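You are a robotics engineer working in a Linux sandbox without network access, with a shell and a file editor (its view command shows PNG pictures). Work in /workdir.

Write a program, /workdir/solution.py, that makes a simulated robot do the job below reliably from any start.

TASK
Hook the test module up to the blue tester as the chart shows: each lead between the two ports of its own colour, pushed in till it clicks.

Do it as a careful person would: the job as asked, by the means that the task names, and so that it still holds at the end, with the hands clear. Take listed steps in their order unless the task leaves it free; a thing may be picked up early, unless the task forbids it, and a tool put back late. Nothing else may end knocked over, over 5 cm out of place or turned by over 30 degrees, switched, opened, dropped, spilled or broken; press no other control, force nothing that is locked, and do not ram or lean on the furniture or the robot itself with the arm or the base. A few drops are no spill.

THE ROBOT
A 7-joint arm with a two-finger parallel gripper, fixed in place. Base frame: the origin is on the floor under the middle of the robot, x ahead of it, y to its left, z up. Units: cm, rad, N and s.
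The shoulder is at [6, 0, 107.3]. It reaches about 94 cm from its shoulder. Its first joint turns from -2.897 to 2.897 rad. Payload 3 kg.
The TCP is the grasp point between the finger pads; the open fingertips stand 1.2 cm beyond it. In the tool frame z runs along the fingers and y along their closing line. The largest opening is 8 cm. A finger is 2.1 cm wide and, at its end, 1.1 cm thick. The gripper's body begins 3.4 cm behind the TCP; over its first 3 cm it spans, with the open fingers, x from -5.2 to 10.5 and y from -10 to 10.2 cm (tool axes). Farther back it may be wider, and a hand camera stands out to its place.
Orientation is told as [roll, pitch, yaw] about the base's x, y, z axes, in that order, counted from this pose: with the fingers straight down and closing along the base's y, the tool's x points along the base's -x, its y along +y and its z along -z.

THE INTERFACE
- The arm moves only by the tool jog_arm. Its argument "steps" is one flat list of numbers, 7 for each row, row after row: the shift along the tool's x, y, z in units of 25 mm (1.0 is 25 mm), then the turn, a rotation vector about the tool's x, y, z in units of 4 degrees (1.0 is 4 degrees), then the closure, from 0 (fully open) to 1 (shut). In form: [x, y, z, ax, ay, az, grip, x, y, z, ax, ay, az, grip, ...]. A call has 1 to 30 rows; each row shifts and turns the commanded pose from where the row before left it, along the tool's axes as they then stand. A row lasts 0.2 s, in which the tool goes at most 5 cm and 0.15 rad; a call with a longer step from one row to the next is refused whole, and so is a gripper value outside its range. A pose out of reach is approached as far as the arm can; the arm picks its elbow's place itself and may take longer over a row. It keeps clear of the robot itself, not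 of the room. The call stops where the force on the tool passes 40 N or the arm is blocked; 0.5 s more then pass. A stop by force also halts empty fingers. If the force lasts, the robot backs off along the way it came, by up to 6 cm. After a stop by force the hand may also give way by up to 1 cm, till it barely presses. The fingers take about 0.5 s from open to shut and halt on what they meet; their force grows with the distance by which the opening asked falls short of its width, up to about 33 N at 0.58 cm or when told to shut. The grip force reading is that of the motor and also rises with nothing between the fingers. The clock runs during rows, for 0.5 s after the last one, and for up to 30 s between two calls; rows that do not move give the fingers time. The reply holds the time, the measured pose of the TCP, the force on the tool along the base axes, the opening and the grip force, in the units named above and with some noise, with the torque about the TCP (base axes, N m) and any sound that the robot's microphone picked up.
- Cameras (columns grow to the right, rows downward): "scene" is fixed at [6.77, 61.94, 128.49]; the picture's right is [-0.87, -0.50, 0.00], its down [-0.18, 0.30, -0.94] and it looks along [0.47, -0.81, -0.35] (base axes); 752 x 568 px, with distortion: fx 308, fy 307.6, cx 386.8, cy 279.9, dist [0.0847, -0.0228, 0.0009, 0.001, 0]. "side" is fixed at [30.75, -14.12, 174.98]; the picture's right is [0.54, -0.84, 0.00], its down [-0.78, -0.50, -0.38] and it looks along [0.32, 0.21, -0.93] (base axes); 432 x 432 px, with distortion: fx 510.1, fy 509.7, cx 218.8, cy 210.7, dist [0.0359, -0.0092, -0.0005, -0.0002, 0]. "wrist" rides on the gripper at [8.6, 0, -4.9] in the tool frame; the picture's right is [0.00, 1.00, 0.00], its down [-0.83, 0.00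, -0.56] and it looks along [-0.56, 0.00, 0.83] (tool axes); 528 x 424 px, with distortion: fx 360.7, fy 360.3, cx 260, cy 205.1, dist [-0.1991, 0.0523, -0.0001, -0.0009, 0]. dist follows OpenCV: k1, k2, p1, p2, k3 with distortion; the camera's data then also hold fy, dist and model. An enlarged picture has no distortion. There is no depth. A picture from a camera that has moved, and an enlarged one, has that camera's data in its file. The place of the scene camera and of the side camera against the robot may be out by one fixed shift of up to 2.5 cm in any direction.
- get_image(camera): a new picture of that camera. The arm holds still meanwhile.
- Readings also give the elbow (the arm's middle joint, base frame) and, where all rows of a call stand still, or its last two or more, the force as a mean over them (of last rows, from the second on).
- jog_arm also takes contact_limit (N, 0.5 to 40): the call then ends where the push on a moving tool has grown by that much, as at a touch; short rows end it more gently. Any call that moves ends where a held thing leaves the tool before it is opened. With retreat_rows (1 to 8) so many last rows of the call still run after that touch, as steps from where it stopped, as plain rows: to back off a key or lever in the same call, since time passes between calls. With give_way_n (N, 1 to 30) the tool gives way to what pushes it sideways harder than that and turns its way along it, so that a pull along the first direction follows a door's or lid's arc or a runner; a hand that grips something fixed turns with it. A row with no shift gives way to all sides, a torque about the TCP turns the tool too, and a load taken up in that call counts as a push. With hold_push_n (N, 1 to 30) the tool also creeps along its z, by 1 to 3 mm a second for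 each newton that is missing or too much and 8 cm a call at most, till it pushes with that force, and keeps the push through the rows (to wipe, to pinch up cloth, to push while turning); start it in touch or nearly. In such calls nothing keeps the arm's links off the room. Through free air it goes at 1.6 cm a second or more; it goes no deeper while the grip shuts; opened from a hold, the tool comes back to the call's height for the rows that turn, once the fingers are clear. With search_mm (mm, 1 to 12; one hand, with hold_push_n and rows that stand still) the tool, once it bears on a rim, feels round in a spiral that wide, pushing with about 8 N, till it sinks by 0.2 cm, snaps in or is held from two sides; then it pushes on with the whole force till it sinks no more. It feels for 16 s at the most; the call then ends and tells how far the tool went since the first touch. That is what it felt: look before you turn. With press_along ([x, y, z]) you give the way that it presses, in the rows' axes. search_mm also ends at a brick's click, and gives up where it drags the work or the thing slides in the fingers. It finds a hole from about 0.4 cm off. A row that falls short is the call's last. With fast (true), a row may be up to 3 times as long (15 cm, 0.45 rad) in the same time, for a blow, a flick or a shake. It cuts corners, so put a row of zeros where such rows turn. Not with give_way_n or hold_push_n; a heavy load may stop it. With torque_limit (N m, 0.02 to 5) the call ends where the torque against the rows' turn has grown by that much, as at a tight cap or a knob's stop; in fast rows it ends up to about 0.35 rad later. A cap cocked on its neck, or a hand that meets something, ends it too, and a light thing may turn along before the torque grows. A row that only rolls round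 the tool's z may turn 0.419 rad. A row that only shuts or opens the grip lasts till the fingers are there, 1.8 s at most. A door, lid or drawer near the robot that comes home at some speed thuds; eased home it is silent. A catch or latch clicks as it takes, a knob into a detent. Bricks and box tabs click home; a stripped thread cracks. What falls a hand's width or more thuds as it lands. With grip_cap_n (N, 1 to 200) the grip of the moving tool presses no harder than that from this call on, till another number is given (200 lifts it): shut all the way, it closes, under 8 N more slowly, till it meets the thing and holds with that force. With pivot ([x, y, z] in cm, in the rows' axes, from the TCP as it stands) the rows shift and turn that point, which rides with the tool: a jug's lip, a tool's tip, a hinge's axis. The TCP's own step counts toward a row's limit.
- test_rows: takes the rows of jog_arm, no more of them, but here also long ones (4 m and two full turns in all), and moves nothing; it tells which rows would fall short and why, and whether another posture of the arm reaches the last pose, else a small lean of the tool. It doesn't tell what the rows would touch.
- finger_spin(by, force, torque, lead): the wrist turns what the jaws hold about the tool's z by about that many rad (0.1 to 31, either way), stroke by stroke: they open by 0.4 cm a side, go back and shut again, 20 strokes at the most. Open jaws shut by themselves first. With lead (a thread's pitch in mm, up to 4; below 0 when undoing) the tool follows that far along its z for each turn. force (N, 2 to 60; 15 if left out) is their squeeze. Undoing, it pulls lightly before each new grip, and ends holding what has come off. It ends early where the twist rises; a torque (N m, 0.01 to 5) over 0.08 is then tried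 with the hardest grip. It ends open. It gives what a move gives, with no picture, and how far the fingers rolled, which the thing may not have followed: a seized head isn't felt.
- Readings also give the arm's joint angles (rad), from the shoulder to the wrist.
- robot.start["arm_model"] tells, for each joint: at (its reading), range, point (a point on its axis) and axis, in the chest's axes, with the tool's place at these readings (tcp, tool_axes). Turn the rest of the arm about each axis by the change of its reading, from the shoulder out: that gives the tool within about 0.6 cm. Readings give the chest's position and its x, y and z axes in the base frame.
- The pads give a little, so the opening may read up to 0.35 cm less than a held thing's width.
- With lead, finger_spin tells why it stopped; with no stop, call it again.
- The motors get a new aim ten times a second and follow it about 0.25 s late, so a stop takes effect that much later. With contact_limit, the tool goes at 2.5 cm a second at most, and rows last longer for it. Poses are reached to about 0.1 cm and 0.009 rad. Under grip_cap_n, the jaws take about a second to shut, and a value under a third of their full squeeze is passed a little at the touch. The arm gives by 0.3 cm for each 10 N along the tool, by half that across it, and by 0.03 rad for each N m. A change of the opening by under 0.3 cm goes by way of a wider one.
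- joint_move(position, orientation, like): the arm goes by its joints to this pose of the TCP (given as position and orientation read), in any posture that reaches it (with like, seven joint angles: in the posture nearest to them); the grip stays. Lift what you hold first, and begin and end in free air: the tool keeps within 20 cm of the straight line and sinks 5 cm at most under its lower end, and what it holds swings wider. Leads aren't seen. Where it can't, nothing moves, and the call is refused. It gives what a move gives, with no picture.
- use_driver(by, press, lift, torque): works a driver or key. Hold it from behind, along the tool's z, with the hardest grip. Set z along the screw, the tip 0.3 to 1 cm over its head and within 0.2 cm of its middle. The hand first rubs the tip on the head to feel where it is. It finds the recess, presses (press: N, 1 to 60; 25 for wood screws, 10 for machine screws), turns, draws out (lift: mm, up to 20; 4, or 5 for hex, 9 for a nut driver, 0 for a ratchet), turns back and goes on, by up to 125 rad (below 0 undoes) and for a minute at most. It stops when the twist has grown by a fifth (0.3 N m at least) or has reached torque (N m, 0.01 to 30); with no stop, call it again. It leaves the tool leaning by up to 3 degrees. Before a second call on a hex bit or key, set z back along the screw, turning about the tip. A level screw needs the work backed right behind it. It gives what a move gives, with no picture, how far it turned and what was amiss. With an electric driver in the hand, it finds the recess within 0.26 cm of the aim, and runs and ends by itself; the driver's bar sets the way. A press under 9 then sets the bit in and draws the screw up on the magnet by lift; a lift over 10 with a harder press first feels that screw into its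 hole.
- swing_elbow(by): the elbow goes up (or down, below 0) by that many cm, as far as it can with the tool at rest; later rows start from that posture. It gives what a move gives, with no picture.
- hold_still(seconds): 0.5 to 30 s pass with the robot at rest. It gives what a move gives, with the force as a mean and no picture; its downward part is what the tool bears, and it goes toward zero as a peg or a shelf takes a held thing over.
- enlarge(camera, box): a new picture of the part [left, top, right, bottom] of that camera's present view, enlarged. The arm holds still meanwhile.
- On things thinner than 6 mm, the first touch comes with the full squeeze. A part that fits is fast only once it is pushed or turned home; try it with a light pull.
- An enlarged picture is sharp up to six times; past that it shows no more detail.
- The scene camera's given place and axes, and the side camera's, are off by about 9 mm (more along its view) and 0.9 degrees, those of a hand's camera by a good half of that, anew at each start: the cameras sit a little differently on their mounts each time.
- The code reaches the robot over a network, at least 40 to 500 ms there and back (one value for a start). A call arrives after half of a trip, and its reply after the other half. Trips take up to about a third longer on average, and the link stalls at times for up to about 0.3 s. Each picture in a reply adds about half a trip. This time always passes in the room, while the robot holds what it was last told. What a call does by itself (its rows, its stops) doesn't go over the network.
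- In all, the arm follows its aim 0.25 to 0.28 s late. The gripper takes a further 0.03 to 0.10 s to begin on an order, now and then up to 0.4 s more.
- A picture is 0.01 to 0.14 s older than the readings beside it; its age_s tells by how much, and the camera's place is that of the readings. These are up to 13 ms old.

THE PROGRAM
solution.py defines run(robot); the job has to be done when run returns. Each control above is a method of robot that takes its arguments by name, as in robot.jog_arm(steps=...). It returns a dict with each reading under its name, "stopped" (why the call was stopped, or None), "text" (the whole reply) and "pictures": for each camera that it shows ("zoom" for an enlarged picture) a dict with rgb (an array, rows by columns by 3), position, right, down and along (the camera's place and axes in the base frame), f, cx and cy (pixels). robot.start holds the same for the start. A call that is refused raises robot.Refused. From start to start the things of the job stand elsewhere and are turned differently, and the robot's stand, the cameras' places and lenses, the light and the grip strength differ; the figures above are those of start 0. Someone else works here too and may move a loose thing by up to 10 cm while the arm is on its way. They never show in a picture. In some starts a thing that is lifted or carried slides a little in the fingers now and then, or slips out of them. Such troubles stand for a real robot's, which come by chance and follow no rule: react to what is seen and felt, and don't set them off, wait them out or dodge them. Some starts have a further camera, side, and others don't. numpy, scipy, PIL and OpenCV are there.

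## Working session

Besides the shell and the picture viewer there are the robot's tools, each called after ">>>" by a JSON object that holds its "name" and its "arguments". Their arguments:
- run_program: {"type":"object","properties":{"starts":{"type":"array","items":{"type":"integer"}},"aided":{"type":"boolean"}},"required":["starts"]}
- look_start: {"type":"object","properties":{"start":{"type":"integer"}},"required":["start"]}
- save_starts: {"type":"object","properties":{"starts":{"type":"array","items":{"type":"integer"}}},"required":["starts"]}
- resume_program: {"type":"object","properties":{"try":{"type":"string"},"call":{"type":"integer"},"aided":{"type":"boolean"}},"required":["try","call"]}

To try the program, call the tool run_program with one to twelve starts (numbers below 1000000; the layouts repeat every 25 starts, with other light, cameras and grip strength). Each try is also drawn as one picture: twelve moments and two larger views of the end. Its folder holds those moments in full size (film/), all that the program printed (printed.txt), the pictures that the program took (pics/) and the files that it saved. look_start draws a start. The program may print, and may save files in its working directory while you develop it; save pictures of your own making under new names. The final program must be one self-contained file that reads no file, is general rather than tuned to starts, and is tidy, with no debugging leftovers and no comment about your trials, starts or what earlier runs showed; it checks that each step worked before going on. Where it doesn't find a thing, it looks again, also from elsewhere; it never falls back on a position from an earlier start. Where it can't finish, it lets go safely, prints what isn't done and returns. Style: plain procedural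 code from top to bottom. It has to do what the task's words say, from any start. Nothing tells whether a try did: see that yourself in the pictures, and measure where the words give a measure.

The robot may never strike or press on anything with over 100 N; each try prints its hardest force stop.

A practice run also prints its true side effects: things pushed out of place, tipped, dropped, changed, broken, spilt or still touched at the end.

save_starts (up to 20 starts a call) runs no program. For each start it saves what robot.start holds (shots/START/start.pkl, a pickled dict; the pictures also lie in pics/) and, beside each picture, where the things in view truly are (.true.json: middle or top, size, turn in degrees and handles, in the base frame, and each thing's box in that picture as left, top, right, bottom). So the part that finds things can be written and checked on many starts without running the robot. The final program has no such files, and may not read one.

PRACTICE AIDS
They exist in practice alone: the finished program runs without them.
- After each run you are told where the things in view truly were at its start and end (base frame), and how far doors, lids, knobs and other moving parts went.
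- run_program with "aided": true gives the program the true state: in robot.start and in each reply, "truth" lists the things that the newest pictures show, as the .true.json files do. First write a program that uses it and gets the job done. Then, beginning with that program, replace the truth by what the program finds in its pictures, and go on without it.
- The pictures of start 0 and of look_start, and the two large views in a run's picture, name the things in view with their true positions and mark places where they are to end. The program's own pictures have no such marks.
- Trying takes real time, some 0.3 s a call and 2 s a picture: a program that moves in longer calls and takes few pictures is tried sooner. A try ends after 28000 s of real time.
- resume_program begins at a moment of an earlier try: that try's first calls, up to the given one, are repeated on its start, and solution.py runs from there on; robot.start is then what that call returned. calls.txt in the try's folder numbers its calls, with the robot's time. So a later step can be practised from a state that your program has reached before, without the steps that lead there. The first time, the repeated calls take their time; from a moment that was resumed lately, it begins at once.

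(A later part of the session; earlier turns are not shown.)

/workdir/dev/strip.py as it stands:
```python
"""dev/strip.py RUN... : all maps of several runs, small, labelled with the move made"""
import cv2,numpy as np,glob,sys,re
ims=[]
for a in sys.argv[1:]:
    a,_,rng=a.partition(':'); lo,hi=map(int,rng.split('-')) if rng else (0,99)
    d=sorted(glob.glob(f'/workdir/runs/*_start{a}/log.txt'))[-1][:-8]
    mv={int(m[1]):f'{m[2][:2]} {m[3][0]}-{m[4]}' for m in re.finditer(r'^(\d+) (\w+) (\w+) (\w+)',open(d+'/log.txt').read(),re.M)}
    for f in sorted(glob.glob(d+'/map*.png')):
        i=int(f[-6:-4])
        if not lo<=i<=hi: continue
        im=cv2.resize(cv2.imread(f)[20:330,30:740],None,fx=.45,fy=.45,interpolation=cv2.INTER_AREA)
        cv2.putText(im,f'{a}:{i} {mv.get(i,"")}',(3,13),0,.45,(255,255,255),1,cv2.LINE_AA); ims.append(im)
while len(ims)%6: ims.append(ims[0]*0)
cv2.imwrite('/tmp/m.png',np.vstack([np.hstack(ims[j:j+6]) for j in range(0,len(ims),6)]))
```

>>> {"name": "run_program", "arguments": {"starts": [417,418,420,421,422,423,401,404,410,411,419,424]}}

```text
start 417: the program ran to its end; ended at 812 s after 473 calls; force stops 0; side effects: none; picture: runs/020_start417/film.png
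truly, at the start (base frame, cm): red lead middle [56.0, 12.0, 74.4]; red plug middle [58.2, 41.8, 75.0], turned 170.0 degrees; red plug middle [53.8, -17.7, 75.0], turned 172.0 degrees; black lead middle [48.4, -2.3, 74.4]; black plug middle [50.2, 27.5, 75.0], turned 171.0 degrees; black plug middle [46.7, -32.0, 75.0], turned 172.0 degrees; yellow lead middle [52.7, -4.4, 74.3]; yellow plug middle [54.7, 25.0, 74.8], turned -2.0 degrees; yellow plug middle [50.8, -33.8, 74.8], turned -2.0 degrees; blue lead middle [61.4, 4.8, 74.3]; blue plug middle [61.1, 34.2, 74.8], turned 3.0 degrees; blue plug middle [61.8, -24.7, 74.8], turned 3.0 degrees
truly, at the end (base frame, cm): red lead middle [54.5, 16.1, 76.0]; red plug middle [68.4, 31.2, 78.7], turned 6.0 degrees; red plug middle [67.9, -1.2, 78.8], turned 157.0 degrees; black lead middle [53.6, 9.9, 76.4]; black plug middle [68.1, 24.2, 78.8], turned 30.0 degrees; black plug middle [67.1, -6.7, 78.8], turned 151.0 degrees; yellow lead middle [54.6, -1.7, 76.0]; yellow plug middle [67.5, 17.2, 78.8], turned -58.0 degrees; yellow plug middle [64.2, -23.3, 78.8], turned 162.0 degrees; blue lead middle [52.1, -0.9, 76.0]; blue plug middle [67.2, 10.3, 78.8], turned 3.0 degrees; blue plug middle [65.9, -12.2, 78.8], turned 132.0 degrees; test module middle [76.0, 20.4, 78.4], turned -92.0 degrees; wiring chart middle [100.6, 6.3, 87.3], turned -91.0 degrees; blue tester middle [75.1, -13.6, 80.5], turned -98.0 degrees
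All done 812.1 15

start 418: the program ran to its end; ended at 644 s after 345 calls; force stops 0; side effects: none; picture: runs/020_start418/film.png
truly, at the start (base frame, cm): red lead middle [4.0, 45.9, 74.4]; red plug middle [-25.8, 46.2, 75.0], turned -96.0 degrees; red plug middle [33.8, 45.7, 75.0], turned -94.0 degrees; black lead middle [-3.0, 50.5, 74.4]; black plug middle [-32.8, 50.2, 75.0], turned -102.0 degrees; black plug middle [26.7, 49.2, 75.0], turned -111.0 degrees; yellow lead middle [5.2, 54.3, 74.4]; yellow plug middle [-24.0, 54.0, 74.8], turned 85.0 degrees; yellow plug middle [34.4, 55.7, 74.8], turned 89.0 degrees; blue lead middle [15.7, 54.0, 74.3]; blue plug middle [-13.3, 58.0, 74.8], turned 91.0 degrees; blue plug middle [44.7, 49.6, 74.8], turned 80.0 degrees; test module middle [-15.1, 73.8, 78.4], turned 11.0 degrees
truly, at the end (base frame, cm): red lead middle [-6.7, 50.4, 76.3]; red plug middle [-23.9, 64.0, 78.8], turned 102.0 degrees; red plug middle [9.0, 64.3, 78.7], turned -93.0 degrees; black lead middle [-0.4, 51.1, 76.1]; black plug middle [-17.0, 65.3, 78.8], turned 121.0 degrees; black plug middle [14.7, 64.6, 78.7], turned -76.0 degrees; yellow lead middle [11.2, 54.6, 76.0]; yellow plug middle [-10.1, 66.3, 78.8], turned 73.0 degrees; yellow plug middle [31.5, 64.9, 78.8], turned 64.0 degrees; blue lead middle [11.3, 52.0, 76.1]; blue plug middle [-3.3, 67.6, 78.7], turned 14.0 degrees; blue plug middle [20.3, 64.4, 78.8], turned 3.0 degrees; blue tester middle [19.9, 73.7, 80.5], turned 2.0 degrees; wiring chart middle [2.8, 100.5, 87.3], turned 0.0 degrees; test module middle [-15.1, 73.8, 78.4], turned 11.0 degrees
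All done 643.0 9

start 420: the program ran to its end; ended at 817 s after 409 calls; force stops 0; side effects: none; picture: runs/020_start420/film.png
truly, at the start (base frame, cm): red lead middle [26.2, 55.3, 74.4]; red plug middle [9.2, 79.7, 75.0], turned -152.0 degrees; red plug middle [43.2, 30.8, 75.0], turned -150.0 degrees; black lead middle [28.7, 44.9, 74.4]; black plug middle [9.2, 67.4, 75.0], turned -145.0 degrees; black plug middle [48.2, 22.4, 75.0], turned -144.0 degrees; yellow lead middle [46.0, 51.7, 74.3]; yellow plug middle [21.3, 67.9, 74.8], turned 59.0 degrees; yellow plug middle [70.7, 35.6, 74.8], turned 59.0 degrees; blue lead middle [37.6, 48.2, 74.3]; blue plug middle [15.3, 67.4, 74.9], turned -37.0 degrees; blue plug middle [59.8, 28.8, 74.8], turned 51.0 degrees
truly, at the end (base frame, cm): red lead middle [26.7, 55.7, 76.2]; red plug middle [22.2, 76.3, 78.8], turned 87.0 degrees; red plug middle [48.0, 57.1, 78.8], turned -73.0 degrees; black lead middle [31.3, 51.9, 76.3]; black plug middle [28.0, 72.4, 78.8], turned 32.0 degrees; black plug middle [52.1, 53.3, 78.8], turned -146.0 degrees; yellow lead middle [41.9, 46.3, 75.9]; yellow plug middle [33.6, 68.1, 78.8], turned 94.0 degrees; yellow plug middle [64.5, 42.0, 78.8], turned -92.0 degrees; blue lead middle [39.9, 44.4, 75.9]; blue plug middle [39.4, 64.2, 78.7], turned -30.0 degrees; blue plug middle [56.0, 49.3, 78.8], turned -130.0 degrees; test module middle [35.4, 77.0, 78.4], turned -34.0 degrees; blue tester middle [62.3, 56.3, 80.5], turned -42.0 degrees; wiring chart middle [69.1, 80.7, 87.3], turned -45.0 degrees
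All done 815.1 12

start 421: the program ran to its end; ended at 980 s after 523 calls; force stops 0; side effects: none; picture: runs/020_start421/film.png
truly, at the start (base frame, cm): red lead middle [32.3, 24.4, 74.4]; red plug middle [11.7, 45.9, 75.0], turned -142.0 degrees; red plug middle [52.8, 2.8, 75.0], turned -140.0 degrees; black lead middle [43.4, 25.7, 74.4]; black plug middle [26.0, 50.0, 75.0], turned -70.0 degrees; black plug middle [60.8, 1.6, 75.0], turned -148.0 degrees; yellow lead middle [48.2, 33.8, 74.3]; yellow plug middle [28.3, 55.4, 74.8], turned 45.0 degrees; yellow plug middle [68.3, 12.2, 74.8], turned 45.0 degrees; blue lead middle [36.3, 38.6, 74.3]; blue plug middle [14.3, 58.1, 74.8], turned 53.0 degrees; blue plug middle [58.5, 19.1, 74.8], turned 52.0 degrees; blue tester middle [66.2, 34.3, 80.5], turned -49.0 degrees
truly, at the end (base frame, cm): red lead middle [30.8, 40.7, 76.2]; red plug middle [29.7, 62.4, 78.8], turned 56.0 degrees; red plug middle [52.1, 36.8, 78.7], turned -169.0 degrees; black lead middle [36.1, 35.4, 76.1]; black plug middle [34.6, 57.5, 78.8], turned 53.0 degrees; black plug middle [55.7, 32.6, 78.8], turned -110.0 degrees; yellow lead middle [45.3, 29.0, 75.7]; yellow plug middle [39.3, 52.3, 78.7], turned 66.0 degrees; yellow plug middle [66.5, 19.6, 78.8], turned 11.0 degrees; blue lead middle [41.0, 29.2, 76.0]; blue plug middle [44.1, 47.2, 78.8], turned -48.0 degrees; blue plug middle [59.3, 28.2, 78.7], turned -50.0 degrees; test module middle [42.8, 60.6, 78.4], turned -46.0 degrees; wiring chart middle [69.1, 65.3, 87.3], turned -49.0 degrees; blue tester middle [66.2, 34.3, 80.5], turned -49.0 degrees
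All done 979.6 17

start 422: the program ran to its end; ended at 727 s after 420 calls; force stops 0; side effects: none; picture: runs/020_start422/film.png
truly, at the start (base frame, cm): red lead middle [57.7, 10.8, 74.4]; red plug middle [63.0, 40.1, 75.0], turned 160.0 degrees; red plug middle [52.4, -18.5, 75.0], turned 162.0 degrees; black lead middle [67.5, -10.1, 74.4]; black plug middle [70.0, 19.6, 75.0], turned 170.0 degrees; black plug middle [65.2, -39.8, 75.0], turned 171.0 degrees; yellow lead middle [58.4, -0.2, 74.5]; yellow plug middle [46.2, 24.5, 74.8], turned 1.0 degrees; yellow plug middle [59.9, -29.0, 74.8], turned 1.0 degrees; blue lead middle [62.2, -6.8, 74.3]; blue plug middle [63.9, 22.7, 74.8], turned -1.0 degrees; blue plug middle [60.6, -36.2, 74.8], turned -2.0 degrees
truly, at the end (base frame, cm): red lead middle [57.1, 14.9, 76.3]; red plug middle [71.5, 31.1, 78.8], turned 31.0 degrees; red plug middle [70.0, -1.2, 78.8], turned -146.0 degrees; black lead middle [57.4, 7.9, 76.1]; black plug middle [71.6, 24.1, 78.8], turned -37.0 degrees; black plug middle [70.4, -6.8, 78.8], turned -99.0 degrees; yellow lead middle [60.3, -3.5, 75.9]; yellow plug middle [71.4, 17.1, 78.7], turned 8.0 degrees; yellow plug middle [71.1, -23.6, 78.8], turned 24.0 degrees; blue lead middle [56.4, -0.7, 76.3]; blue plug middle [71.7, 10.1, 78.8], turned -88.0 degrees; blue plug middle [70.4, -12.4, 78.8], turned -87.0 degrees; blue tester middle [79.7, -11.8, 80.5], turned -86.0 degrees; wiring chart middle [99.5, -4.9, 87.3], turned -90.0 degrees; test module middle [79.6, 20.8, 78.4], turned -89.0 degrees
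All done 726.8 13

start 423: the program ran to its end; ended at 656 s after 353 calls; force stops 0; side effects: none; picture: runs/020_start423/film.png
truly, at the start (base frame, cm): red lead middle [29.8, 34.8, 74.4]; red plug middle [9.5, 56.7, 75.0], turned -143.0 degrees; red plug middle [50.1, 13.0, 75.0], turned -141.0 degrees; black lead middle [26.2, 45.5, 74.4]; black plug middle [5.0, 66.4, 75.0], turned -145.0 degrees; black plug middle [44.2, 22.1, 75.0], turned -161.0 degrees; yellow lead middle [36.4, 41.3, 74.4]; yellow plug middle [18.3, 64.5, 74.8], turned -39.0 degrees; yellow plug middle [55.2, 18.6, 74.8], turned 36.0 degrees; blue lead middle [33.1, 48.3, 74.3]; blue plug middle [11.3, 68.1, 74.8], turned 46.0 degrees; blue plug middle [55.0, 28.6, 74.8], turned 50.0 degrees; blue tester middle [61.7, 48.1, 80.5], turned -54.0 degrees
truly, at the end (base frame, cm): red lead middle [26.1, 50.3, 76.5]; red plug middle [23.7, 69.9, 78.8], turned 51.0 degrees; red plug middle [47.8, 51.9, 78.8], turned -101.0 degrees; black lead middle [30.4, 46.2, 76.1]; black plug middle [29.5, 66.0, 78.7], turned 85.0 degrees; black plug middle [51.1, 47.3, 78.8], turned -76.0 degrees; yellow lead middle [39.9, 38.7, 75.8]; yellow plug middle [35.3, 62.0, 78.8], turned 110.0 degrees; yellow plug middle [60.6, 33.5, 78.8], turned -112.0 degrees; blue lead middle [40.3, 39.5, 76.6]; blue plug middle [41.2, 58.3, 78.8], turned -33.0 degrees; blue plug middle [54.2, 42.6, 78.7], turned -55.0 degrees; test module middle [36.8, 70.9, 78.4], turned -33.0 degrees; blue tester middle [61.7, 48.1, 80.5], turned -54.0 degrees; wiring chart middle [71.7, 69.0, 87.3], turned -45.0 degrees
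All done 654.6 9

start 401: the program ran to its end; ended at 1291 s after 715 calls; force stops 0; side effects: none; picture: runs/020_start401/film.png
truly, at the start (base frame, cm): red lead middle [39.1, 39.2, 74.4]; red plug middle [19.1, 61.3, 75.0], turned -143.0 degrees; red plug middle [59.1, 17.1, 75.0], turned -142.0 degrees; black lead middle [46.1, 41.6, 74.4]; black plug middle [24.8, 62.4, 75.0], turned -140.0 degrees; black plug middle [67.4, 20.7, 75.0], turned -139.0 degrees; yellow lead middle [50.3, 44.2, 74.3]; yellow plug middle [30.2, 65.7, 74.8], turned 45.0 degrees; yellow plug middle [70.4, 22.7, 74.8], turned 45.0 degrees; blue lead middle [55.1, 46.3, 74.3]; blue plug middle [35.6, 68.4, 74.8], turned 43.0 degrees; blue plug middle [74.5, 24.2, 74.8], turned 43.0 degrees
truly, at the end (base frame, cm): red lead middle [38.7, 50.3, 76.5]; red plug middle [36.2, 70.6, 78.8], turned 24.0 degrees; red plug middle [61.3, 48.7, 78.8], turned -58.0 degrees; black lead middle [42.1, 46.0, 76.1]; black plug middle [41.1, 65.6, 78.8], turned 50.0 degrees; black plug middle [64.4, 44.1, 78.8], turned -58.0 degrees; yellow lead middle [51.3, 38.0, 75.9]; yellow plug middle [45.8, 60.5, 78.7], turned 59.0 degrees; yellow plug middle [73.7, 30.0, 78.8], turned 10.0 degrees; blue lead middle [48.7, 37.2, 76.0]; blue plug middle [50.8, 55.6, 78.8], turned 60.0 degrees; blue plug middle [67.3, 39.3, 78.8], turned -155.0 degrees; test module middle [49.2, 68.9, 78.4], turned -45.0 degrees; wiring chart middle [76.3, 75.9, 87.3], turned -44.0 degrees; blue tester middle [75.0, 44.5, 80.5], turned -56.0 degrees
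All done 1289.0 27

start 404: the program ran to its end; ended at 1057 s after 524 calls; force stops 0; side effects: none; picture: runs/020_start404/film.png
truly, at the start (base frame, cm): red lead middle [39.1, 39.4, 74.4]; red plug middle [16.4, 58.8, 75.0], turned -136.0 degrees; red plug middle [61.7, 20.0, 75.0], turned -134.0 degrees; black lead middle [46.0, 44.2, 74.4]; black plug middle [24.8, 65.1, 75.0], turned -136.0 degrees; black plug middle [67.9, 24.1, 75.0], turned -132.0 degrees; yellow lead middle [38.0, 59.2, 74.4]; yellow plug middle [18.5, 81.2, 74.8], turned 41.0 degrees; yellow plug middle [57.4, 37.4, 74.8], turned 31.0 degrees; blue lead middle [43.0, 53.6, 74.6]; blue plug middle [21.0, 73.1, 74.8], turned 39.0 degrees; blue plug middle [64.8, 33.8, 74.8], turned -135.0 degrees; blue tester middle [63.6, 49.2, 80.5], turned -52.0 degrees
truly, at the end (base frame, cm): red lead middle [29.0, 56.8, 76.3]; red plug middle [29.2, 78.8, 78.8], turned 24.0 degrees; red plug middle [49.6, 52.6, 78.8], turned -176.0 degrees; black lead middle [33.1, 52.4, 76.1]; black plug middle [34.5, 74.2, 78.8], turned 61.0 degrees; black plug middle [53.1, 48.2, 78.8], turned 169.0 degrees; yellow lead middle [42.9, 45.3, 75.9]; yellow plug middle [39.6, 69.4, 78.8], turned 39.0 degrees; yellow plug middle [63.1, 34.7, 78.8], turned 154.0 degrees; blue lead middle [40.9, 43.8, 76.3]; blue plug middle [44.9, 64.9, 78.7], turned -41.0 degrees; blue plug middle [56.3, 43.6, 78.8], turned -53.0 degrees; test module middle [42.4, 78.0, 78.4], turned -41.0 degrees
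All done 1055.0 18

start 410: the program ran to its end; ended at 3009 s after 1453 calls; force stops 0; side effects: none; picture: runs/020_start410/film.png
truly, at the start (base frame, cm): red lead middle [20.2, 54.0, 74.5]; red plug middle [3.6, 78.7, 75.0], turned -138.0 degrees; red plug middle [37.1, 29.5, 75.0], turned -152.0 degrees; black lead middle [40.6, 44.4, 74.7]; black plug middle [16.7, 62.1, 75.0], turned -124.0 degrees; black plug middle [61.7, 23.6, 75.0], turned 36.0 degrees; yellow lead middle [27.0, 51.2, 74.3]; yellow plug middle [4.9, 70.8, 74.8], turned 55.0 degrees; yellow plug middle [49.0, 31.6, 74.8], turned 54.0 degrees; blue lead middle [33.6, 51.8, 74.3]; blue plug middle [11.7, 71.5, 74.8], turned 54.0 degrees; blue plug middle [56.5, 33.4, 74.8], turned 59.0 degrees
truly, at the end (base frame, cm): red lead middle [24.0, 40.0, 68.9]; red plug middle [17.7, 33.7, 45.1], turned 2.0 degrees; red plug middle [42.3, 53.5, 75.0], turned 116.0 degrees; black lead middle [23.8, 50.0, 77.5]; black plug middle [21.4, 69.8, 78.8], turned 137.0 degrees; black plug middle [45.9, 50.5, 78.7], turned 122.0 degrees; yellow lead middle [30.7, 43.4, 75.9]; yellow plug middle [26.4, 64.8, 78.8], turned 9.0 degrees; yellow plug middle [54.2, 36.0, 78.7], turned -124.0 degrees; blue lead middle [30.5, 42.9, 76.0]; blue plug middle [31.6, 60.2, 78.8], turned -24.0 degrees; blue plug middle [48.5, 45.4, 78.7], turned -59.0 degrees; blue tester middle [56.5, 50.3, 80.5], turned -59.0 degrees; test module middle [29.3, 73.4, 78.4], turned -42.0 degrees
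NOT done too many attempts ['red in the module']

start 411: the program ran to its end; ended at 854 s after 502 calls; force stops 1, the hardest at 40 N; side effects: none; picture: runs/020_start411/film.png
truly, at the start (base frame, cm): red lead middle [24.6, 38.8, 74.4]; red plug middle [3.2, 59.5, 75.0], turned -140.0 degrees; red plug middle [46.0, 18.0, 75.0], turned -138.0 degrees; black lead middle [23.1, 54.1, 74.4]; black plug middle [6.4, 78.7, 75.0], turned -154.0 degrees; black plug middle [40.0, 29.5, 75.0], turned -152.0 degrees; yellow lead middle [35.2, 43.8, 74.3]; yellow plug middle [16.8, 66.8, 74.8], turned 38.0 degrees; yellow plug middle [54.6, 21.6, 74.8], turned 45.0 degrees; blue lead middle [42.9, 45.5, 74.3]; blue plug middle [22.8, 67.1, 74.8], turned 45.0 degrees; blue plug middle [63.0, 24.0, 74.8], turned 45.0 degrees; test module middle [32.8, 74.5, 78.4], turned -41.0 degrees
truly, at the end (base frame, cm): red lead middle [21.0, 54.3, 76.4]; red plug middle [19.7, 75.4, 78.8], turned 59.0 degrees; red plug middle [42.6, 51.9, 78.8], turned 157.0 degrees; black lead middle [25.5, 49.6, 76.2]; black plug middle [24.9, 70.7, 78.8], turned 30.0 degrees; black plug middle [46.2, 47.7, 78.8], turned -109.0 degrees; yellow lead middle [35.2, 42.7, 75.8]; yellow plug middle [30.0, 66.0, 78.8], turned 2.0 degrees; yellow plug middle [56.8, 34.6, 78.8], turned 159.0 degrees; blue lead middle [31.4, 42.9, 75.9]; blue plug middle [35.2, 61.3, 78.7], turned -37.0 degrees; blue plug middle [49.6, 43.1, 78.8], turned 140.0 degrees; blue tester middle [56.7, 49.2, 80.5], turned -50.0 degrees; wiring chart middle [67.8, 75.4, 87.3], turned -46.0 degrees; test module middle [32.8, 74.5, 78.4], turned -41.0 degrees
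All done 854.0 15

start 419: the program ran to its end; ended at 743 s after 406 calls; force stops 0; side effects: none; picture: runs/020_start419/film.png
truly, at the start (base frame, cm): red lead middle [40.8, 39.7, 74.4]; red plug middle [21.0, 62.0, 75.0], turned -144.0 degrees; red plug middle [60.7, 17.5, 75.0], turned -142.0 degrees; black lead middle [36.7, 49.2, 74.4]; black plug middle [15.4, 70.1, 75.0], turned -143.0 degrees; black plug middle [57.2, 27.6, 75.0], turned -148.0 degrees; yellow lead middle [45.2, 43.6, 74.3]; yellow plug middle [25.1, 65.1, 74.8], turned 46.0 degrees; yellow plug middle [65.4, 22.1, 74.8], turned 45.0 degrees; blue lead middle [46.1, 53.7, 74.3]; blue plug middle [24.8, 74.1, 74.8], turned 48.0 degrees; blue plug middle [67.4, 33.4, 74.8], turned 48.0 degrees
truly, at the end (base frame, cm): red lead middle [31.2, 60.4, 76.5]; red plug middle [30.6, 80.4, 78.8], turned 34.0 degrees; red plug middle [53.6, 57.4, 78.8], turned -57.0 degrees; black lead middle [35.1, 55.0, 76.2]; black plug middle [35.0, 75.0, 78.8], turned 24.0 degrees; black plug middle [56.8, 52.8, 78.8], turned 167.0 degrees; yellow lead middle [43.6, 46.9, 75.7]; yellow plug middle [39.2, 69.4, 78.7], turned 51.0 degrees; yellow plug middle [65.7, 38.5, 78.7], turned -134.0 degrees; blue lead middle [39.6, 48.0, 75.8]; blue plug middle [43.7, 64.1, 78.8], turned 58.0 degrees; blue plug middle [59.5, 47.9, 78.8], turned 171.0 degrees; test module middle [43.4, 77.4, 78.4], turned -50.0 degrees; wiring chart middle [67.5, 88.0, 87.3], turned -42.0 degrees
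All done 740.7 12

start 424: the program ran to its end; ended at 907 s after 424 calls; force stops 0; side effects: none; picture: runs/020_start424/film.png
truly, at the start (base frame, cm): red lead middle [34.2, 43.3, 74.4]; red plug middle [13.7, 65.0, 75.0], turned -147.0 degrees; red plug middle [54.7, 21.8, 75.0], turned -142.0 degrees; black lead middle [38.0, 54.2, 74.4]; black plug middle [19.2, 77.4, 75.0], turned -151.0 degrees; black plug middle [56.3, 30.7, 75.0], turned -151.0 degrees; yellow lead middle [54.3, 44.2, 74.6]; yellow plug middle [26.8, 53.3, 74.8], turned 71.0 degrees; yellow plug middle [76.1, 26.5, 74.8], turned -147.0 degrees; blue lead middle [52.0, 45.8, 74.3]; blue plug middle [30.9, 66.3, 74.8], turned 44.0 degrees; blue plug middle [73.0, 25.3, 74.8], turned 46.0 degrees
truly, at the end (base frame, cm): red lead middle [34.4, 55.8, 76.1]; red plug middle [34.8, 78.2, 78.8], turned 56.0 degrees; red plug middle [54.3, 50.6, 78.8], turned 157.0 degrees; black lead middle [40.6, 50.4, 76.1]; black plug middle [39.4, 72.9, 78.8], turned 5.0 degrees; black plug middle [58.2, 46.5, 78.8], turned -132.0 degrees; yellow lead middle [47.9, 44.3, 76.3]; yellow plug middle [44.1, 67.6, 78.7], turned -43.0 degrees; yellow plug middle [69.7, 34.3, 78.8], turned -49.0 degrees; blue lead middle [47.1, 41.0, 76.1]; blue plug middle [48.7, 62.5, 78.7], turned -43.0 degrees; blue plug middle [61.9, 42.3, 78.8], turned -29.0 degrees; test module middle [47.7, 75.9, 78.4], turned -47.0 degrees
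All done 904.2 13
```

```bash
cd /workdir; python dev/strip.py 410:0-29; grep -v '^  look' runs/020_start410/log.txt | cut -c1-190 | head -90
```

```text
DBG calib [15, 15] 0.2 [(array([49.97, 46.48, 78.85]), np.float64(30.7)), (array([24.88, 68.55, 78.87]), np.float64(48.18))]
   sh m-blue 0.0+3.8   ra m-blue 0.5+2.5   sh m-black 1.5+3.6   sh m-red 1.5+0.8   ra m-black 2.0+5.6
0 shift module red t 57.4 8 / 8
  grip 1.93 [ 0.08 -0.02  0.01] F[-0.5, 0.3, 0.4] c0.1 body0 turn 0 tilt 4.0 op 3.8 cov False
  carry h0.0 True None 1.92 F[0.4, -0.5, -0.8] q[ 1.7  0.8  0.   1.5  0.   0.7 -0.6]
   sh m-blue 0.0+3.7   ra m-blue 0.5+1.9   sh m-black 1.5+3.3   sh m-yellow 1.5+1.1   ra m-black 2.0+4.8
1 rake module blue t 115.5 8 / 8
  rake down [-0.1   0.07  0.  ] False 14 [-3. -1. -0.]
  rake end [-0.13  0.16 -0.01] False [-0.3, 0.3, -0.3]
   sh m-blue 0.0+3.8   sh m-black 1.5+3.9   sh m-yellow 1.5+1.2   ra m-black 2.0+5.0   ra m-blue 2.5+3.6
2 shift module yellow t 154.0 8 / 8
  grip 1.56 [-0.11  0.    0.04] F[1.0, 0.2, 0.5] c0.2 body0 turn 15 tilt 4.0 op 4.1 cov False
  carry h0.0 True None 1.56 F[0.6, 0.0, 0.3] q[ 1.6  0.8 -0.   1.6  0.1  0.7 -0.7]
   sh m-blue 0.0+2.9   sh m-black 1.5+3.1   ra m-black 2.0+1.4   ra m-blue 2.5+1.8
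3 shift module blue t 208.3 8 / 8
  grip 1.55 [ 0.06 -0.05  0.38] F[0.2, -0.5, 4.9] c1.9 body0 turn -45 tilt 27.0 op 6.3 cov False
  carry h0.0 True None 1.55 F[0.2, 0.3, -0.5] q[ 0.9  0.8  0.6  2.  -0.2  0.2 -0.7]
   pl m-blue 0.0+1.4
4 plug_in module blue t 264.4 8 / 8
  grip 1.55 [-0.02 -0.04  0.04] F[-0.3, 0.2, -0.1] c1.4 body1 turn 0 tilt 20.0 op 3.5 cov False
  carry h0.0 True None 1.55 F[0.4, -0.7, 0.1] q[ 1.7  0.6 -0.5  2.1  0.5  0.2  0. ]
  push False 0.62:3 0.52:4 0.47:8 0.39:10 0.19:8 0.06:8 snaps 1
   ra t-blue -2.5+9.4   sh t-yellow -1.5+1.1   sh t-black -1.5+0.9   ra t-yellow -1.0+0.5   ra t-black -1.0+0.9
5 shift tester black t 339.9 7 / 7
  grip 1.9 [0.01 0.06 0.06] F[0.1, -0.8, 0.8] c0.1 body0 turn 0 tilt 4.0 op 3.8 cov False
  carry h0.0 True None 1.9 F[0.2, -0.5, -0.6] q[ 0.3  0.6 -0.   2.  -0.1  0.5  1.3]
   sh t-blue -3.0+3.2   ra t-blue -2.5+4.2   sh t-yellow -1.5+1.7   ra t-yellow -1.0+1.1
6 rake tester yellow t 389.8 7 / 7
  rake down [0.03 0.02 0.38] True 5 [-3. -2.  0.]
  rake end [ 3.11 -0.41  0.39] True [0.0, 0.3, 1.7]
   sh t-blue -3.0+3.1   ra t-blue -2.5+3.3   sh t-yellow -1.5+1.2
7 shift tester yellow t 426.6 7 / 7
  grip 1.66 [-0.11  0.03  0.01] F[0.0, 0.1, 0.6] c1.2 body0 turn 30 tilt 27.0 op 5.0 cov False
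  carry h0.0 True None 1.66 F[-0.6, -0.4, -0.6] q[ 1.6  0.6 -0.8  2.4 -0.2  0.4  1.9]
   sh t-blue -3.0+3.7   ra t-blue -2.5+3.8   sh t-black 0.5+0.5
8 shift tester blue t 476.3 7 / 7
  grip 0.31 [ 0.06 -0.06  0.04] F[-0.2, -0.1, -0.5] c3.7 lead12 turn 45 tilt 17.0 op 5.2 cov False
  carry h0.0 True None 0.31 F[0.2, -0.4, -0.8] q[ 1.   0.3 -0.5  2.4 -0.3  0.4  1.7]
   sh m-black 1.5+2.7   pl t-red 2.4+0.1
9 plug_in tester red t 529.5 7 / 7
  grip 1.92 [ 0.05 -0.1  -0.02] F[-0.7, 0.6, -0.7] c0.2 body1 turn 0 tilt 30.0 op 3.8 cov False
  seating lean 18 room 0.82
  carry h0.0 True None 1.95 F[0.0, 0.0, -0.9] q[ 0.8  0.6  0.3  2.2  0.5 -0.3  0.1]
  push False 0.57:4 0.54:7 0.47:9 0.44:12 0.42:12 0.36:16 0.04:12 snaps 1
   sh m-black 1.5+4.9   ra m-black 4.0+8.6   sh t-blue 4.9+1.8   pl m-yellow 6.0+0.4   ra t-blue 6.4+1.0
10 plug_in module yellow t 604.3 6 / 6
  grip 1.55 [-0.11  0.06 -0.03] F[-0.2, -0.3, 0.3] c0.4 body1 turn 0 tilt 20.0 op 2.6 cov False
  carry h0.0 True None 1.54 F[0.1, -0.5, 0.4] q[ 1.8  0.7 -0.5  2.   0.4  0.3  0.2]
  push False 0.61:3 0.47:4 0.41:6 0.30:10 0.25:10 0.01:9 snaps 1
   sh m-black 0.0+2.6   ra m-black 0.5+5.8
11 shift module black t 682.9 5 / 5
  grip 1.94 [ 0.06 -0.04  0.06] F[0.8, 0.4, 2.6] c1.3 body0 turn -15 tilt 4.0 op 4.4 cov False
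  carry h0.0 True None 1.93 F[-0.7, 0.2, -0.3] q[ 1.3  0.6 -0.4  2.1  0.5  0.4 -0.2]
   sh m-red -3.8+0.2
12 shift module red t 736.3 5 / 5
  grip 1.89 [ 0.12 -0.03  0.05] F[-0.2, -1.1, 0.6] c0.1 body0 turn 0 tilt 4.0 op 3.8 cov False
  carry h0.0 True None 1.89 F[0.3, -0.1, 0.3] q[ 1.5  0.8  0.2  1.7 -0.1  0.7 -0.9]
   pl m-black 0.0+10.0   sh m-black 4.0+4.1   ra m-black 4.5+7.3
13 shift module black t 784.9 5 / 5
  grip 0.52 [0.09 0.02 0.08] F[-0.5, 0.5, 0.3] c4.1 lead18 turn 0 tilt 4.0 op 1.8 cov False
  carry h0.0 True None 0.52 F[-0.1, -0.1, -0.3] q[ 0.8  0.2  0.1  2.4  0.1  0.6 -1.5]
   ra m-red -2.5+1.9   sh m-red -1.8+2.2
14 rake module red t 869.3 4 / 5
  rake down [-0.03 -0.   -0.09] False 5 [ 1. -3.  0.]
  rake end [ 0.17  0.08 -0.01] False [2.8, 3.6, 0.6]
   sh m-red -1.8+2.3   ra m-red -0.5+2.3   pl m-black 0.0+0.1
15 plug_in module black t 926.2 4 / 5
  grip 1.91 [ 0.07 -0.01  0.01] F[-0.2, -0.2, -0.8] c0.0 body1 turn 0 tilt 20.0 op 3.8 cov False
  carry h0.0 True None 1.91 F[-1.0, -0.3, -1.4] q[ 1.9  0.7 -0.5  1.9  0.3  0.3  0.4]
  push False 0.68:6 0.62:8 0.58:12 0.48:15 0.44:16 0.13:12 snaps 1
   sh m-red -2.9+2.4
16 shift module red t 1028.2 3 / 4
  grip 0.55 [-0.05 -0.02  0.02] F[-0.3, 1.3, 0.7] c2.4 lead6 turn 15 tilt 17.0 op 3.3 cov False
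  carry h0.0 False stopped in row 11: the force on the tool changed by as much  0.55 F[2.0, 0.4, -2.0] q[ 1.1  0.4  0.1  2.2  0.3  0.7 -2.4]
  carry h0.0 True None 0.55 F[0.2, -0.5, -0.3] q[ 1.   0.3  0.1  2.3  0.   0.8 -3. ]
   sh m-red -0.9+2.5   ra m-red 1.5+4.2
17 shift module red t 1108.6 3 / 4
  grip 0.51 [-0.    0.07  0.07] F[0.1, -0.2, 0.6] c2.5 lead6 turn 15 tilt 17.0 op 3.3 cov False
  carry h0.0 False stopped in row 11: the force on the tool changed by as much  0.51 F[2.3, 0.1, -0.4] q[ 1.1  0.4  0.1  2.2  0.3  0.7 -2.5]
  carry h0.0 True None 0.51 F[0.9, -0.4, -1.4] q[ 1.   0.3  0.1  2.3  0.   0.8 -3. ]
   pl t-black 0.8+2.3   sh m-red 1.1+2.5   ra m-red 1.5+4.3   sh t-blue 2.5+0.6   sh t-black 3.0+2.2
18 shift tester blue t 1188.1 3 / 4
  grip 1.56 [0.06 0.05 0.05] F[-0.6, 0.4, -0.2] c0.1 body0 turn 0 tilt 4.0 op 3.5 cov False
  carry h0.0 True None 1.56 F[0.5, -0.3, 0.6] q[ 0.6  0.3 -0.1  2.6 -0.1  0.3  1.4]
   sh m-red 1.5+2.9   ra m-red 1.5+3.8   ra t-black 4.0+5.1   ra t-yellow 4.2+6.0
19 shift module red t 1261.0 3 / 4
  grip 0.51 [0.03 0.02 0.12] F[0.2, -0.1, 0.7] c2.9 lead12 turn 0 tilt 4.0 op 2.7 cov False
  carry h0.0 False stopped in row 6: the force on the tool changed by as much a 0.51 F[0.8, 0.9, -1.6] q[ 1.   0.4  0.   2.2  0.   0.6 -2.9]
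  carry h0.0 False stopped in row 3: the force on the tool changed by as much a 0.51 F[2.0, 1.6, -1.7] q[ 1.   0.4  0.   2.3 -0.   0.6 -3. ]
   ra m-red 1.5+2.9   sh m-red 3.1+2.0   sh t-yellow 3.2+0.8
```

View /tmp/m.png

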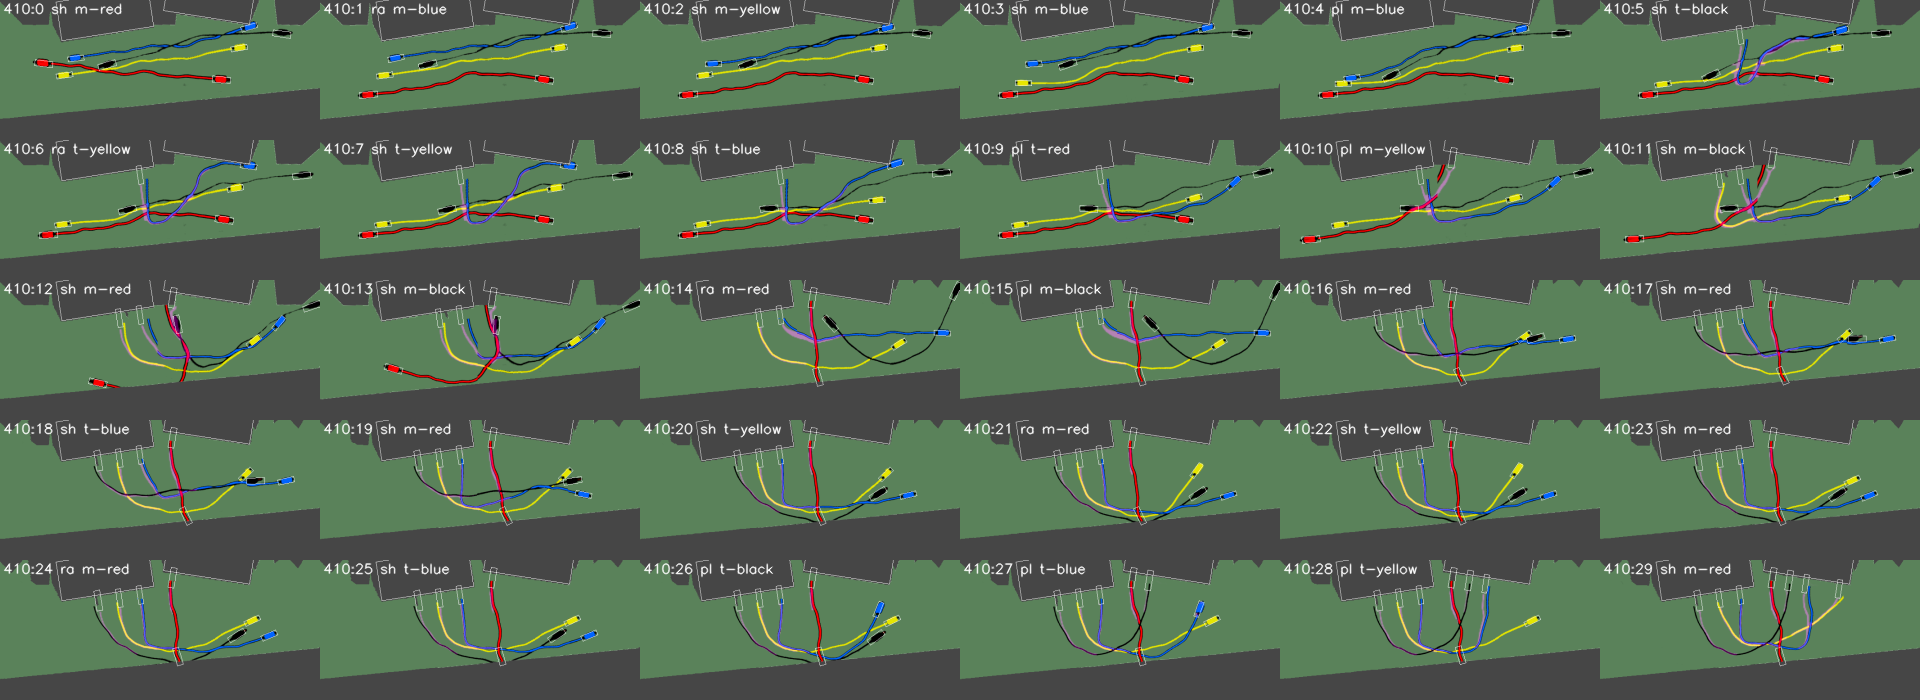

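```bash
cd /workdir; grep -ho 'check [mt]-[a-z]* q[0-9.]* out [-0-9.]*' runs/019*/log.txt runs/020*/log.txt runs/016*/log.txt | awk '{print substr($3,2), $5}' | sort -n | awk 'NR<=12{printf "%s/%s  ",$1,$2} END{print NR}'; grep -H 'STOP\|MOVED\|ESCAPE\|SHORT\|EMPTY\|failed at\|carry again\|search \|touch' runs/020_*/log.txt | grep -v 410 | cut -c9-250; python dev/strip.py 401
```

```text
0.07/-0.01  0.14/-0.13  0.26/0.39  0.29/0.00  0.30/0.42  0.36/-0.28  0.38/0.02  0.42/-0.02  0.44/0.05  0.50/0.16  0.52/-0.10  0.56/-0.04  246
_start401/log.txt:  touch [0.07 0.14 0.33] [-1.1, 0.2, 1.2] 15 4.0 4.4
_start401/log.txt:  touch [ 0.1  -0.08  0.54] [0.1, -0.2, 2.3] 0 30.0 3.8
_start411/log.txt:  STOP {} stopped in row 1: the force on the tool passed its limit at 40 N (the readings are from after the stop); the commanded pose is now the measured one [26.46 59.79 75.53] [ 0.949  0.778  0.37   2.053  0.653 -0.117 -1.
_start411/log.txt:  SHORT [-0.1 18.8 -0.3] 1.82 [-0.646  1.272  1.422  2.239 -1.578  1.777 -3.643]
_start411/log.txt:  carry again [48. 23. 83.] None
_start411/log.txt:  SHORT [-0.1 18.8 -0.3] 1.81 [-0.635  1.204  1.396  2.239 -1.539  1.716 -3.643]
_start411/log.txt:  failed at [-12.05 -14.46   3.42] None 1.52
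_start411/log.txt:  SHORT [-0.8 18.9 -0.4] 1.82 [-0.67   1.365  1.459  2.236 -1.646  1.84  -3.641]
_start411/log.txt:  carry again [48. 23. 83.] None
_start411/log.txt:  SHORT [-0.8 18.8 -0.5] 1.82 [-0.651  1.234  1.412  2.236 -1.567  1.724 -3.637]
_start411/log.txt:  failed at [-11.49 -14.91   3.46] None 1.54
_start418/log.txt:  SHORT [  7.4 -13.9   0.1] 1.7 [ 2.159 -0.023 -0.087  2.154 -0.03   0.988  1.717]
_start418/log.txt:  SHORT [ -5.  -24.6   0.1] 2.13 [ 2.159 -0.023 -0.089  2.154 -0.03   0.988  1.719]
_start418/log.txt:  push True 1.53:1 M[ 0.02 -0.01 -0.01]  search [-0.46  0.09 -0.18] op 1.88 0.46:4 0.46:10 0.43:12 0.35:15 0.30:17 0.09:14 0.02:17 snaps 1
_start419/log.txt:  push True 1.07:-1 M[ 0.02 -0.07  0.08]  search [-0.1   0.05  0.06] op 1.56 snaps 1
_start419/log.txt:  push True 0.99:-0 M[ 0.   -0.08 -0.02]  search [-0.15  0.02  0.02] op 1.55 snaps 1
_start420/log.txt:  touch [-0.1   0.03  0.25] [-1.5, 0.3, 0.4] 16 10.0 4.5
_start421/log.txt:  push False 0.70:7 0.44:5 0.35:7 0.35:10 0.29:13 0.21:15 0.16:18 0.12:19 0.08:21 M[0.02 0.29 0.01]  search [-0.04  0.04 -0.19] op 1.91 0.04:13 0.04:15 -0.05:19 -0.13:17 -0.27:20 snaps 1
_start424/log.txt:  failed at [ 0.11 -0.14  3.09] stopped in row 24: the force on the tool changed by as much as was asked; the co 1.92
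```

View /tmp/m.png

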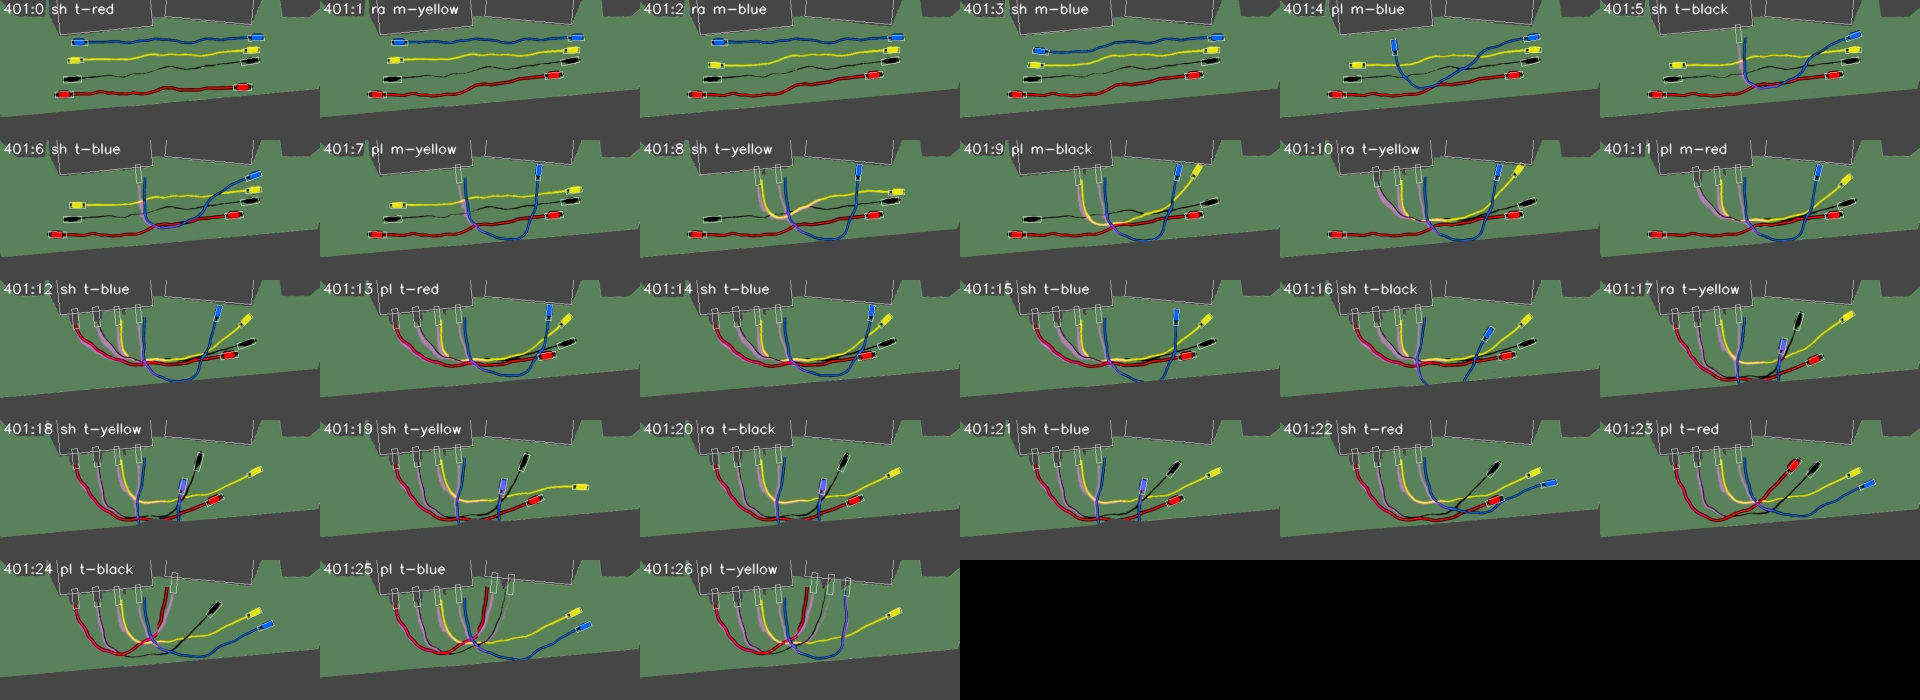

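```bash
cd /workdir; grep -v '^  look' runs/020_start411/log.txt | cut -c1-210 | sed -n '2,200p' | grep -B3 -A3 'STOP\|SHORT'; echo; head -4 runs/020_start418/log.txt | cut -c1-200; echo; grep -B7 -A9 'failed at' runs/020_start424/log.txt | cut -c1-200; python dev/strip.py 411 424
```

```text
  rake end [-0.11 -0.02 -0.05] False [-0.1, -0.8, 0.2]
   sh m-blue 0.0+2.7   sh m-yellow 1.5+2.2   ra m-blue 2.5+2.1
1 shift module blue t 79.6 8 / 8
  STOP {} stopped in row 1: the force on the tool passed its limit at 40 N (the readings are from after the stop); the commanded pose is now the measured one [26.46 59.79 75.53] [ 0.949  0.778  0.37   2.053  0.
  grip 0.27 [0.03 0.04 0.03] F[-0.4, -2.3, 3.0] c2.7 lead8 turn -45 tilt 27.0 op 5.2 cov False
  carry h0.0 True None 0.27 F[0.1, 0.4, 0.2] q[ 0.5  0.5  0.7  2.3  0.4  0.4 -1.8]
   pl m-blue 0.0+0.0
--
   pl t-blue 0.0+0.2
10 plug_in tester blue t 586.1 2 / 2
  grip 1.52 [-0.06 -0.03 -0.07] F[-0.7, 1.7, 0.2] c0.2 body1 turn 0 tilt 30.0 op 3.5 cov False
  SHORT [-0.1 18.8 -0.3] 1.82 [-0.646  1.272  1.422  2.239 -1.578  1.777 -3.643]
  carry again [48. 23. 83.] None
  SHORT [-0.1 18.8 -0.3] 1.81 [-0.635  1.204  1.396  2.239 -1.539  1.716 -3.643]
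  carry h0.0 False None 1.52 F[-0.1, 0.8, 0.7] q[-0.6  1.2  1.4  2.2 -1.5  1.7 -3.6]
  failed at [-12.05 -14.46   3.42] None 1.52
  carry h0.0 True None 1.52 F[0.4, 0.3, 0.4] q[-0.6  1.2  1.4  2.1 -1.4  1.8 -3.2]
   pl t-blue 2.0+0.4   sh t-blue 2.1+0.7
11 plug_in tester blue t 643.2 2 / 2
  grip 1.54 [-0.05  0.03  0.08] F[-0.1, 0.4, -0.3] c0.5 body1 turn 0 tilt 30.0 op 3.5 cov False
  SHORT [-0.8 18.9 -0.4] 1.82 [-0.67   1.365  1.459  2.236 -1.646  1.84  -3.641]
  carry again [48. 23. 83.] None
  SHORT [-0.8 18.8 -0.5] 1.82 [-0.651  1.234  1.412  2.236 -1.567  1.724 -3.637]
  carry h0.0 False None 1.54 F[-0.2, -0.6, 0.0] q[-0.7  1.2  1.4  2.2 -1.6  1.7 -3.6]
  failed at [-11.49 -14.91   3.46] None 1.54
  carry h0.0 True None 1.54 F[-0.4, 0.2, -0.7] q[-0.6  1.3  1.4  2.1 -1.4  1.8 -3.2]

  SHORT [  7.4 -13.9   0.1] 1.7 [ 2.159 -0.023 -0.087  2.154 -0.03   0.988  1.717]
  SHORT [ -5.  -24.6   0.1] 2.13 [ 2.159 -0.023 -0.089  2.154 -0.03   0.988  1.719]
DBG calib [16, 14] 0.079 [(array([-13.84,  67.41,  78.93]), np.float64(-259.29)), (array([20.27, 66.24, 78.91]), np.float64(-267.84))]
   sh m-blue 0.1+1.5   ra m-blue 0.5+0.5

  push False 0.70:5 0.64:7 0.60:8 0.49:12 0.43:14 0.24:12 0.07:12 snaps 1
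   pl t-black 0.0+1.6   sh t-blue 1.5+1.5
9 plug_in tester black t 610.1 3 / 3
  look q0.98 d[ 0.08  0.08 -0.  ] h-2.7 r-0.1
  look q0.91 d[0.07 0.08 0.05] h-2.6 r-2.5
  grip 1.92 [-0.04 -0.03  0.11] F[-0.1, 0.2, 1.6] c1.7 body1 turn 0 tilt 30.0 op 3.8 cov False
  carry h0.0 False stopped in row 24: the force on the tool changed by as much  1.92 F[-0.3, -1.0, -0.1] q[ 0.6  0.6  0.1  2.1 -0.3 -0.1  0.2]
  failed at [ 0.11 -0.14  3.09] stopped in row 24: the force on the tool changed by as much as was asked; the co 1.92
  carry h0.0 True None 1.89 F[-0.1, 0.1, -0.1] q[ 1.6  0.9 -1.   2.1  0.3  0.4  1.2]
   sh t-blue 1.5+1.4   sh t-yellow 1.8+2.2   pl t-black 2.0+0.5   sh t-black 2.0+1.4
10 plug_in tester black t 683.8 3 / 3
  look q0.93 d[ 0.05  0.01 -0.  ] h-1.0 r-0.1
  look q0.95 d[0.05 0.01 0.01] h-1.1 r-2.1
  grip 1.93 [ 0.01  0.02 -0.01] F[0.3, -0.2, 0.1] c0.5 body1 turn 0 tilt 30.0 op 2.9 cov False
  carry h0.0 True None 1.93 F[-0.5, 0.3, -0.2] q[ 0.6  0.6  0.1  2.1 -0.5 -0.1  0.4]
  push False 0.60:3 0.51:6 0.49:7 0.39:11 0.35:13 0.29:15 0.06:13 snaps 1
   pl t-blue 0.0+0.2
```

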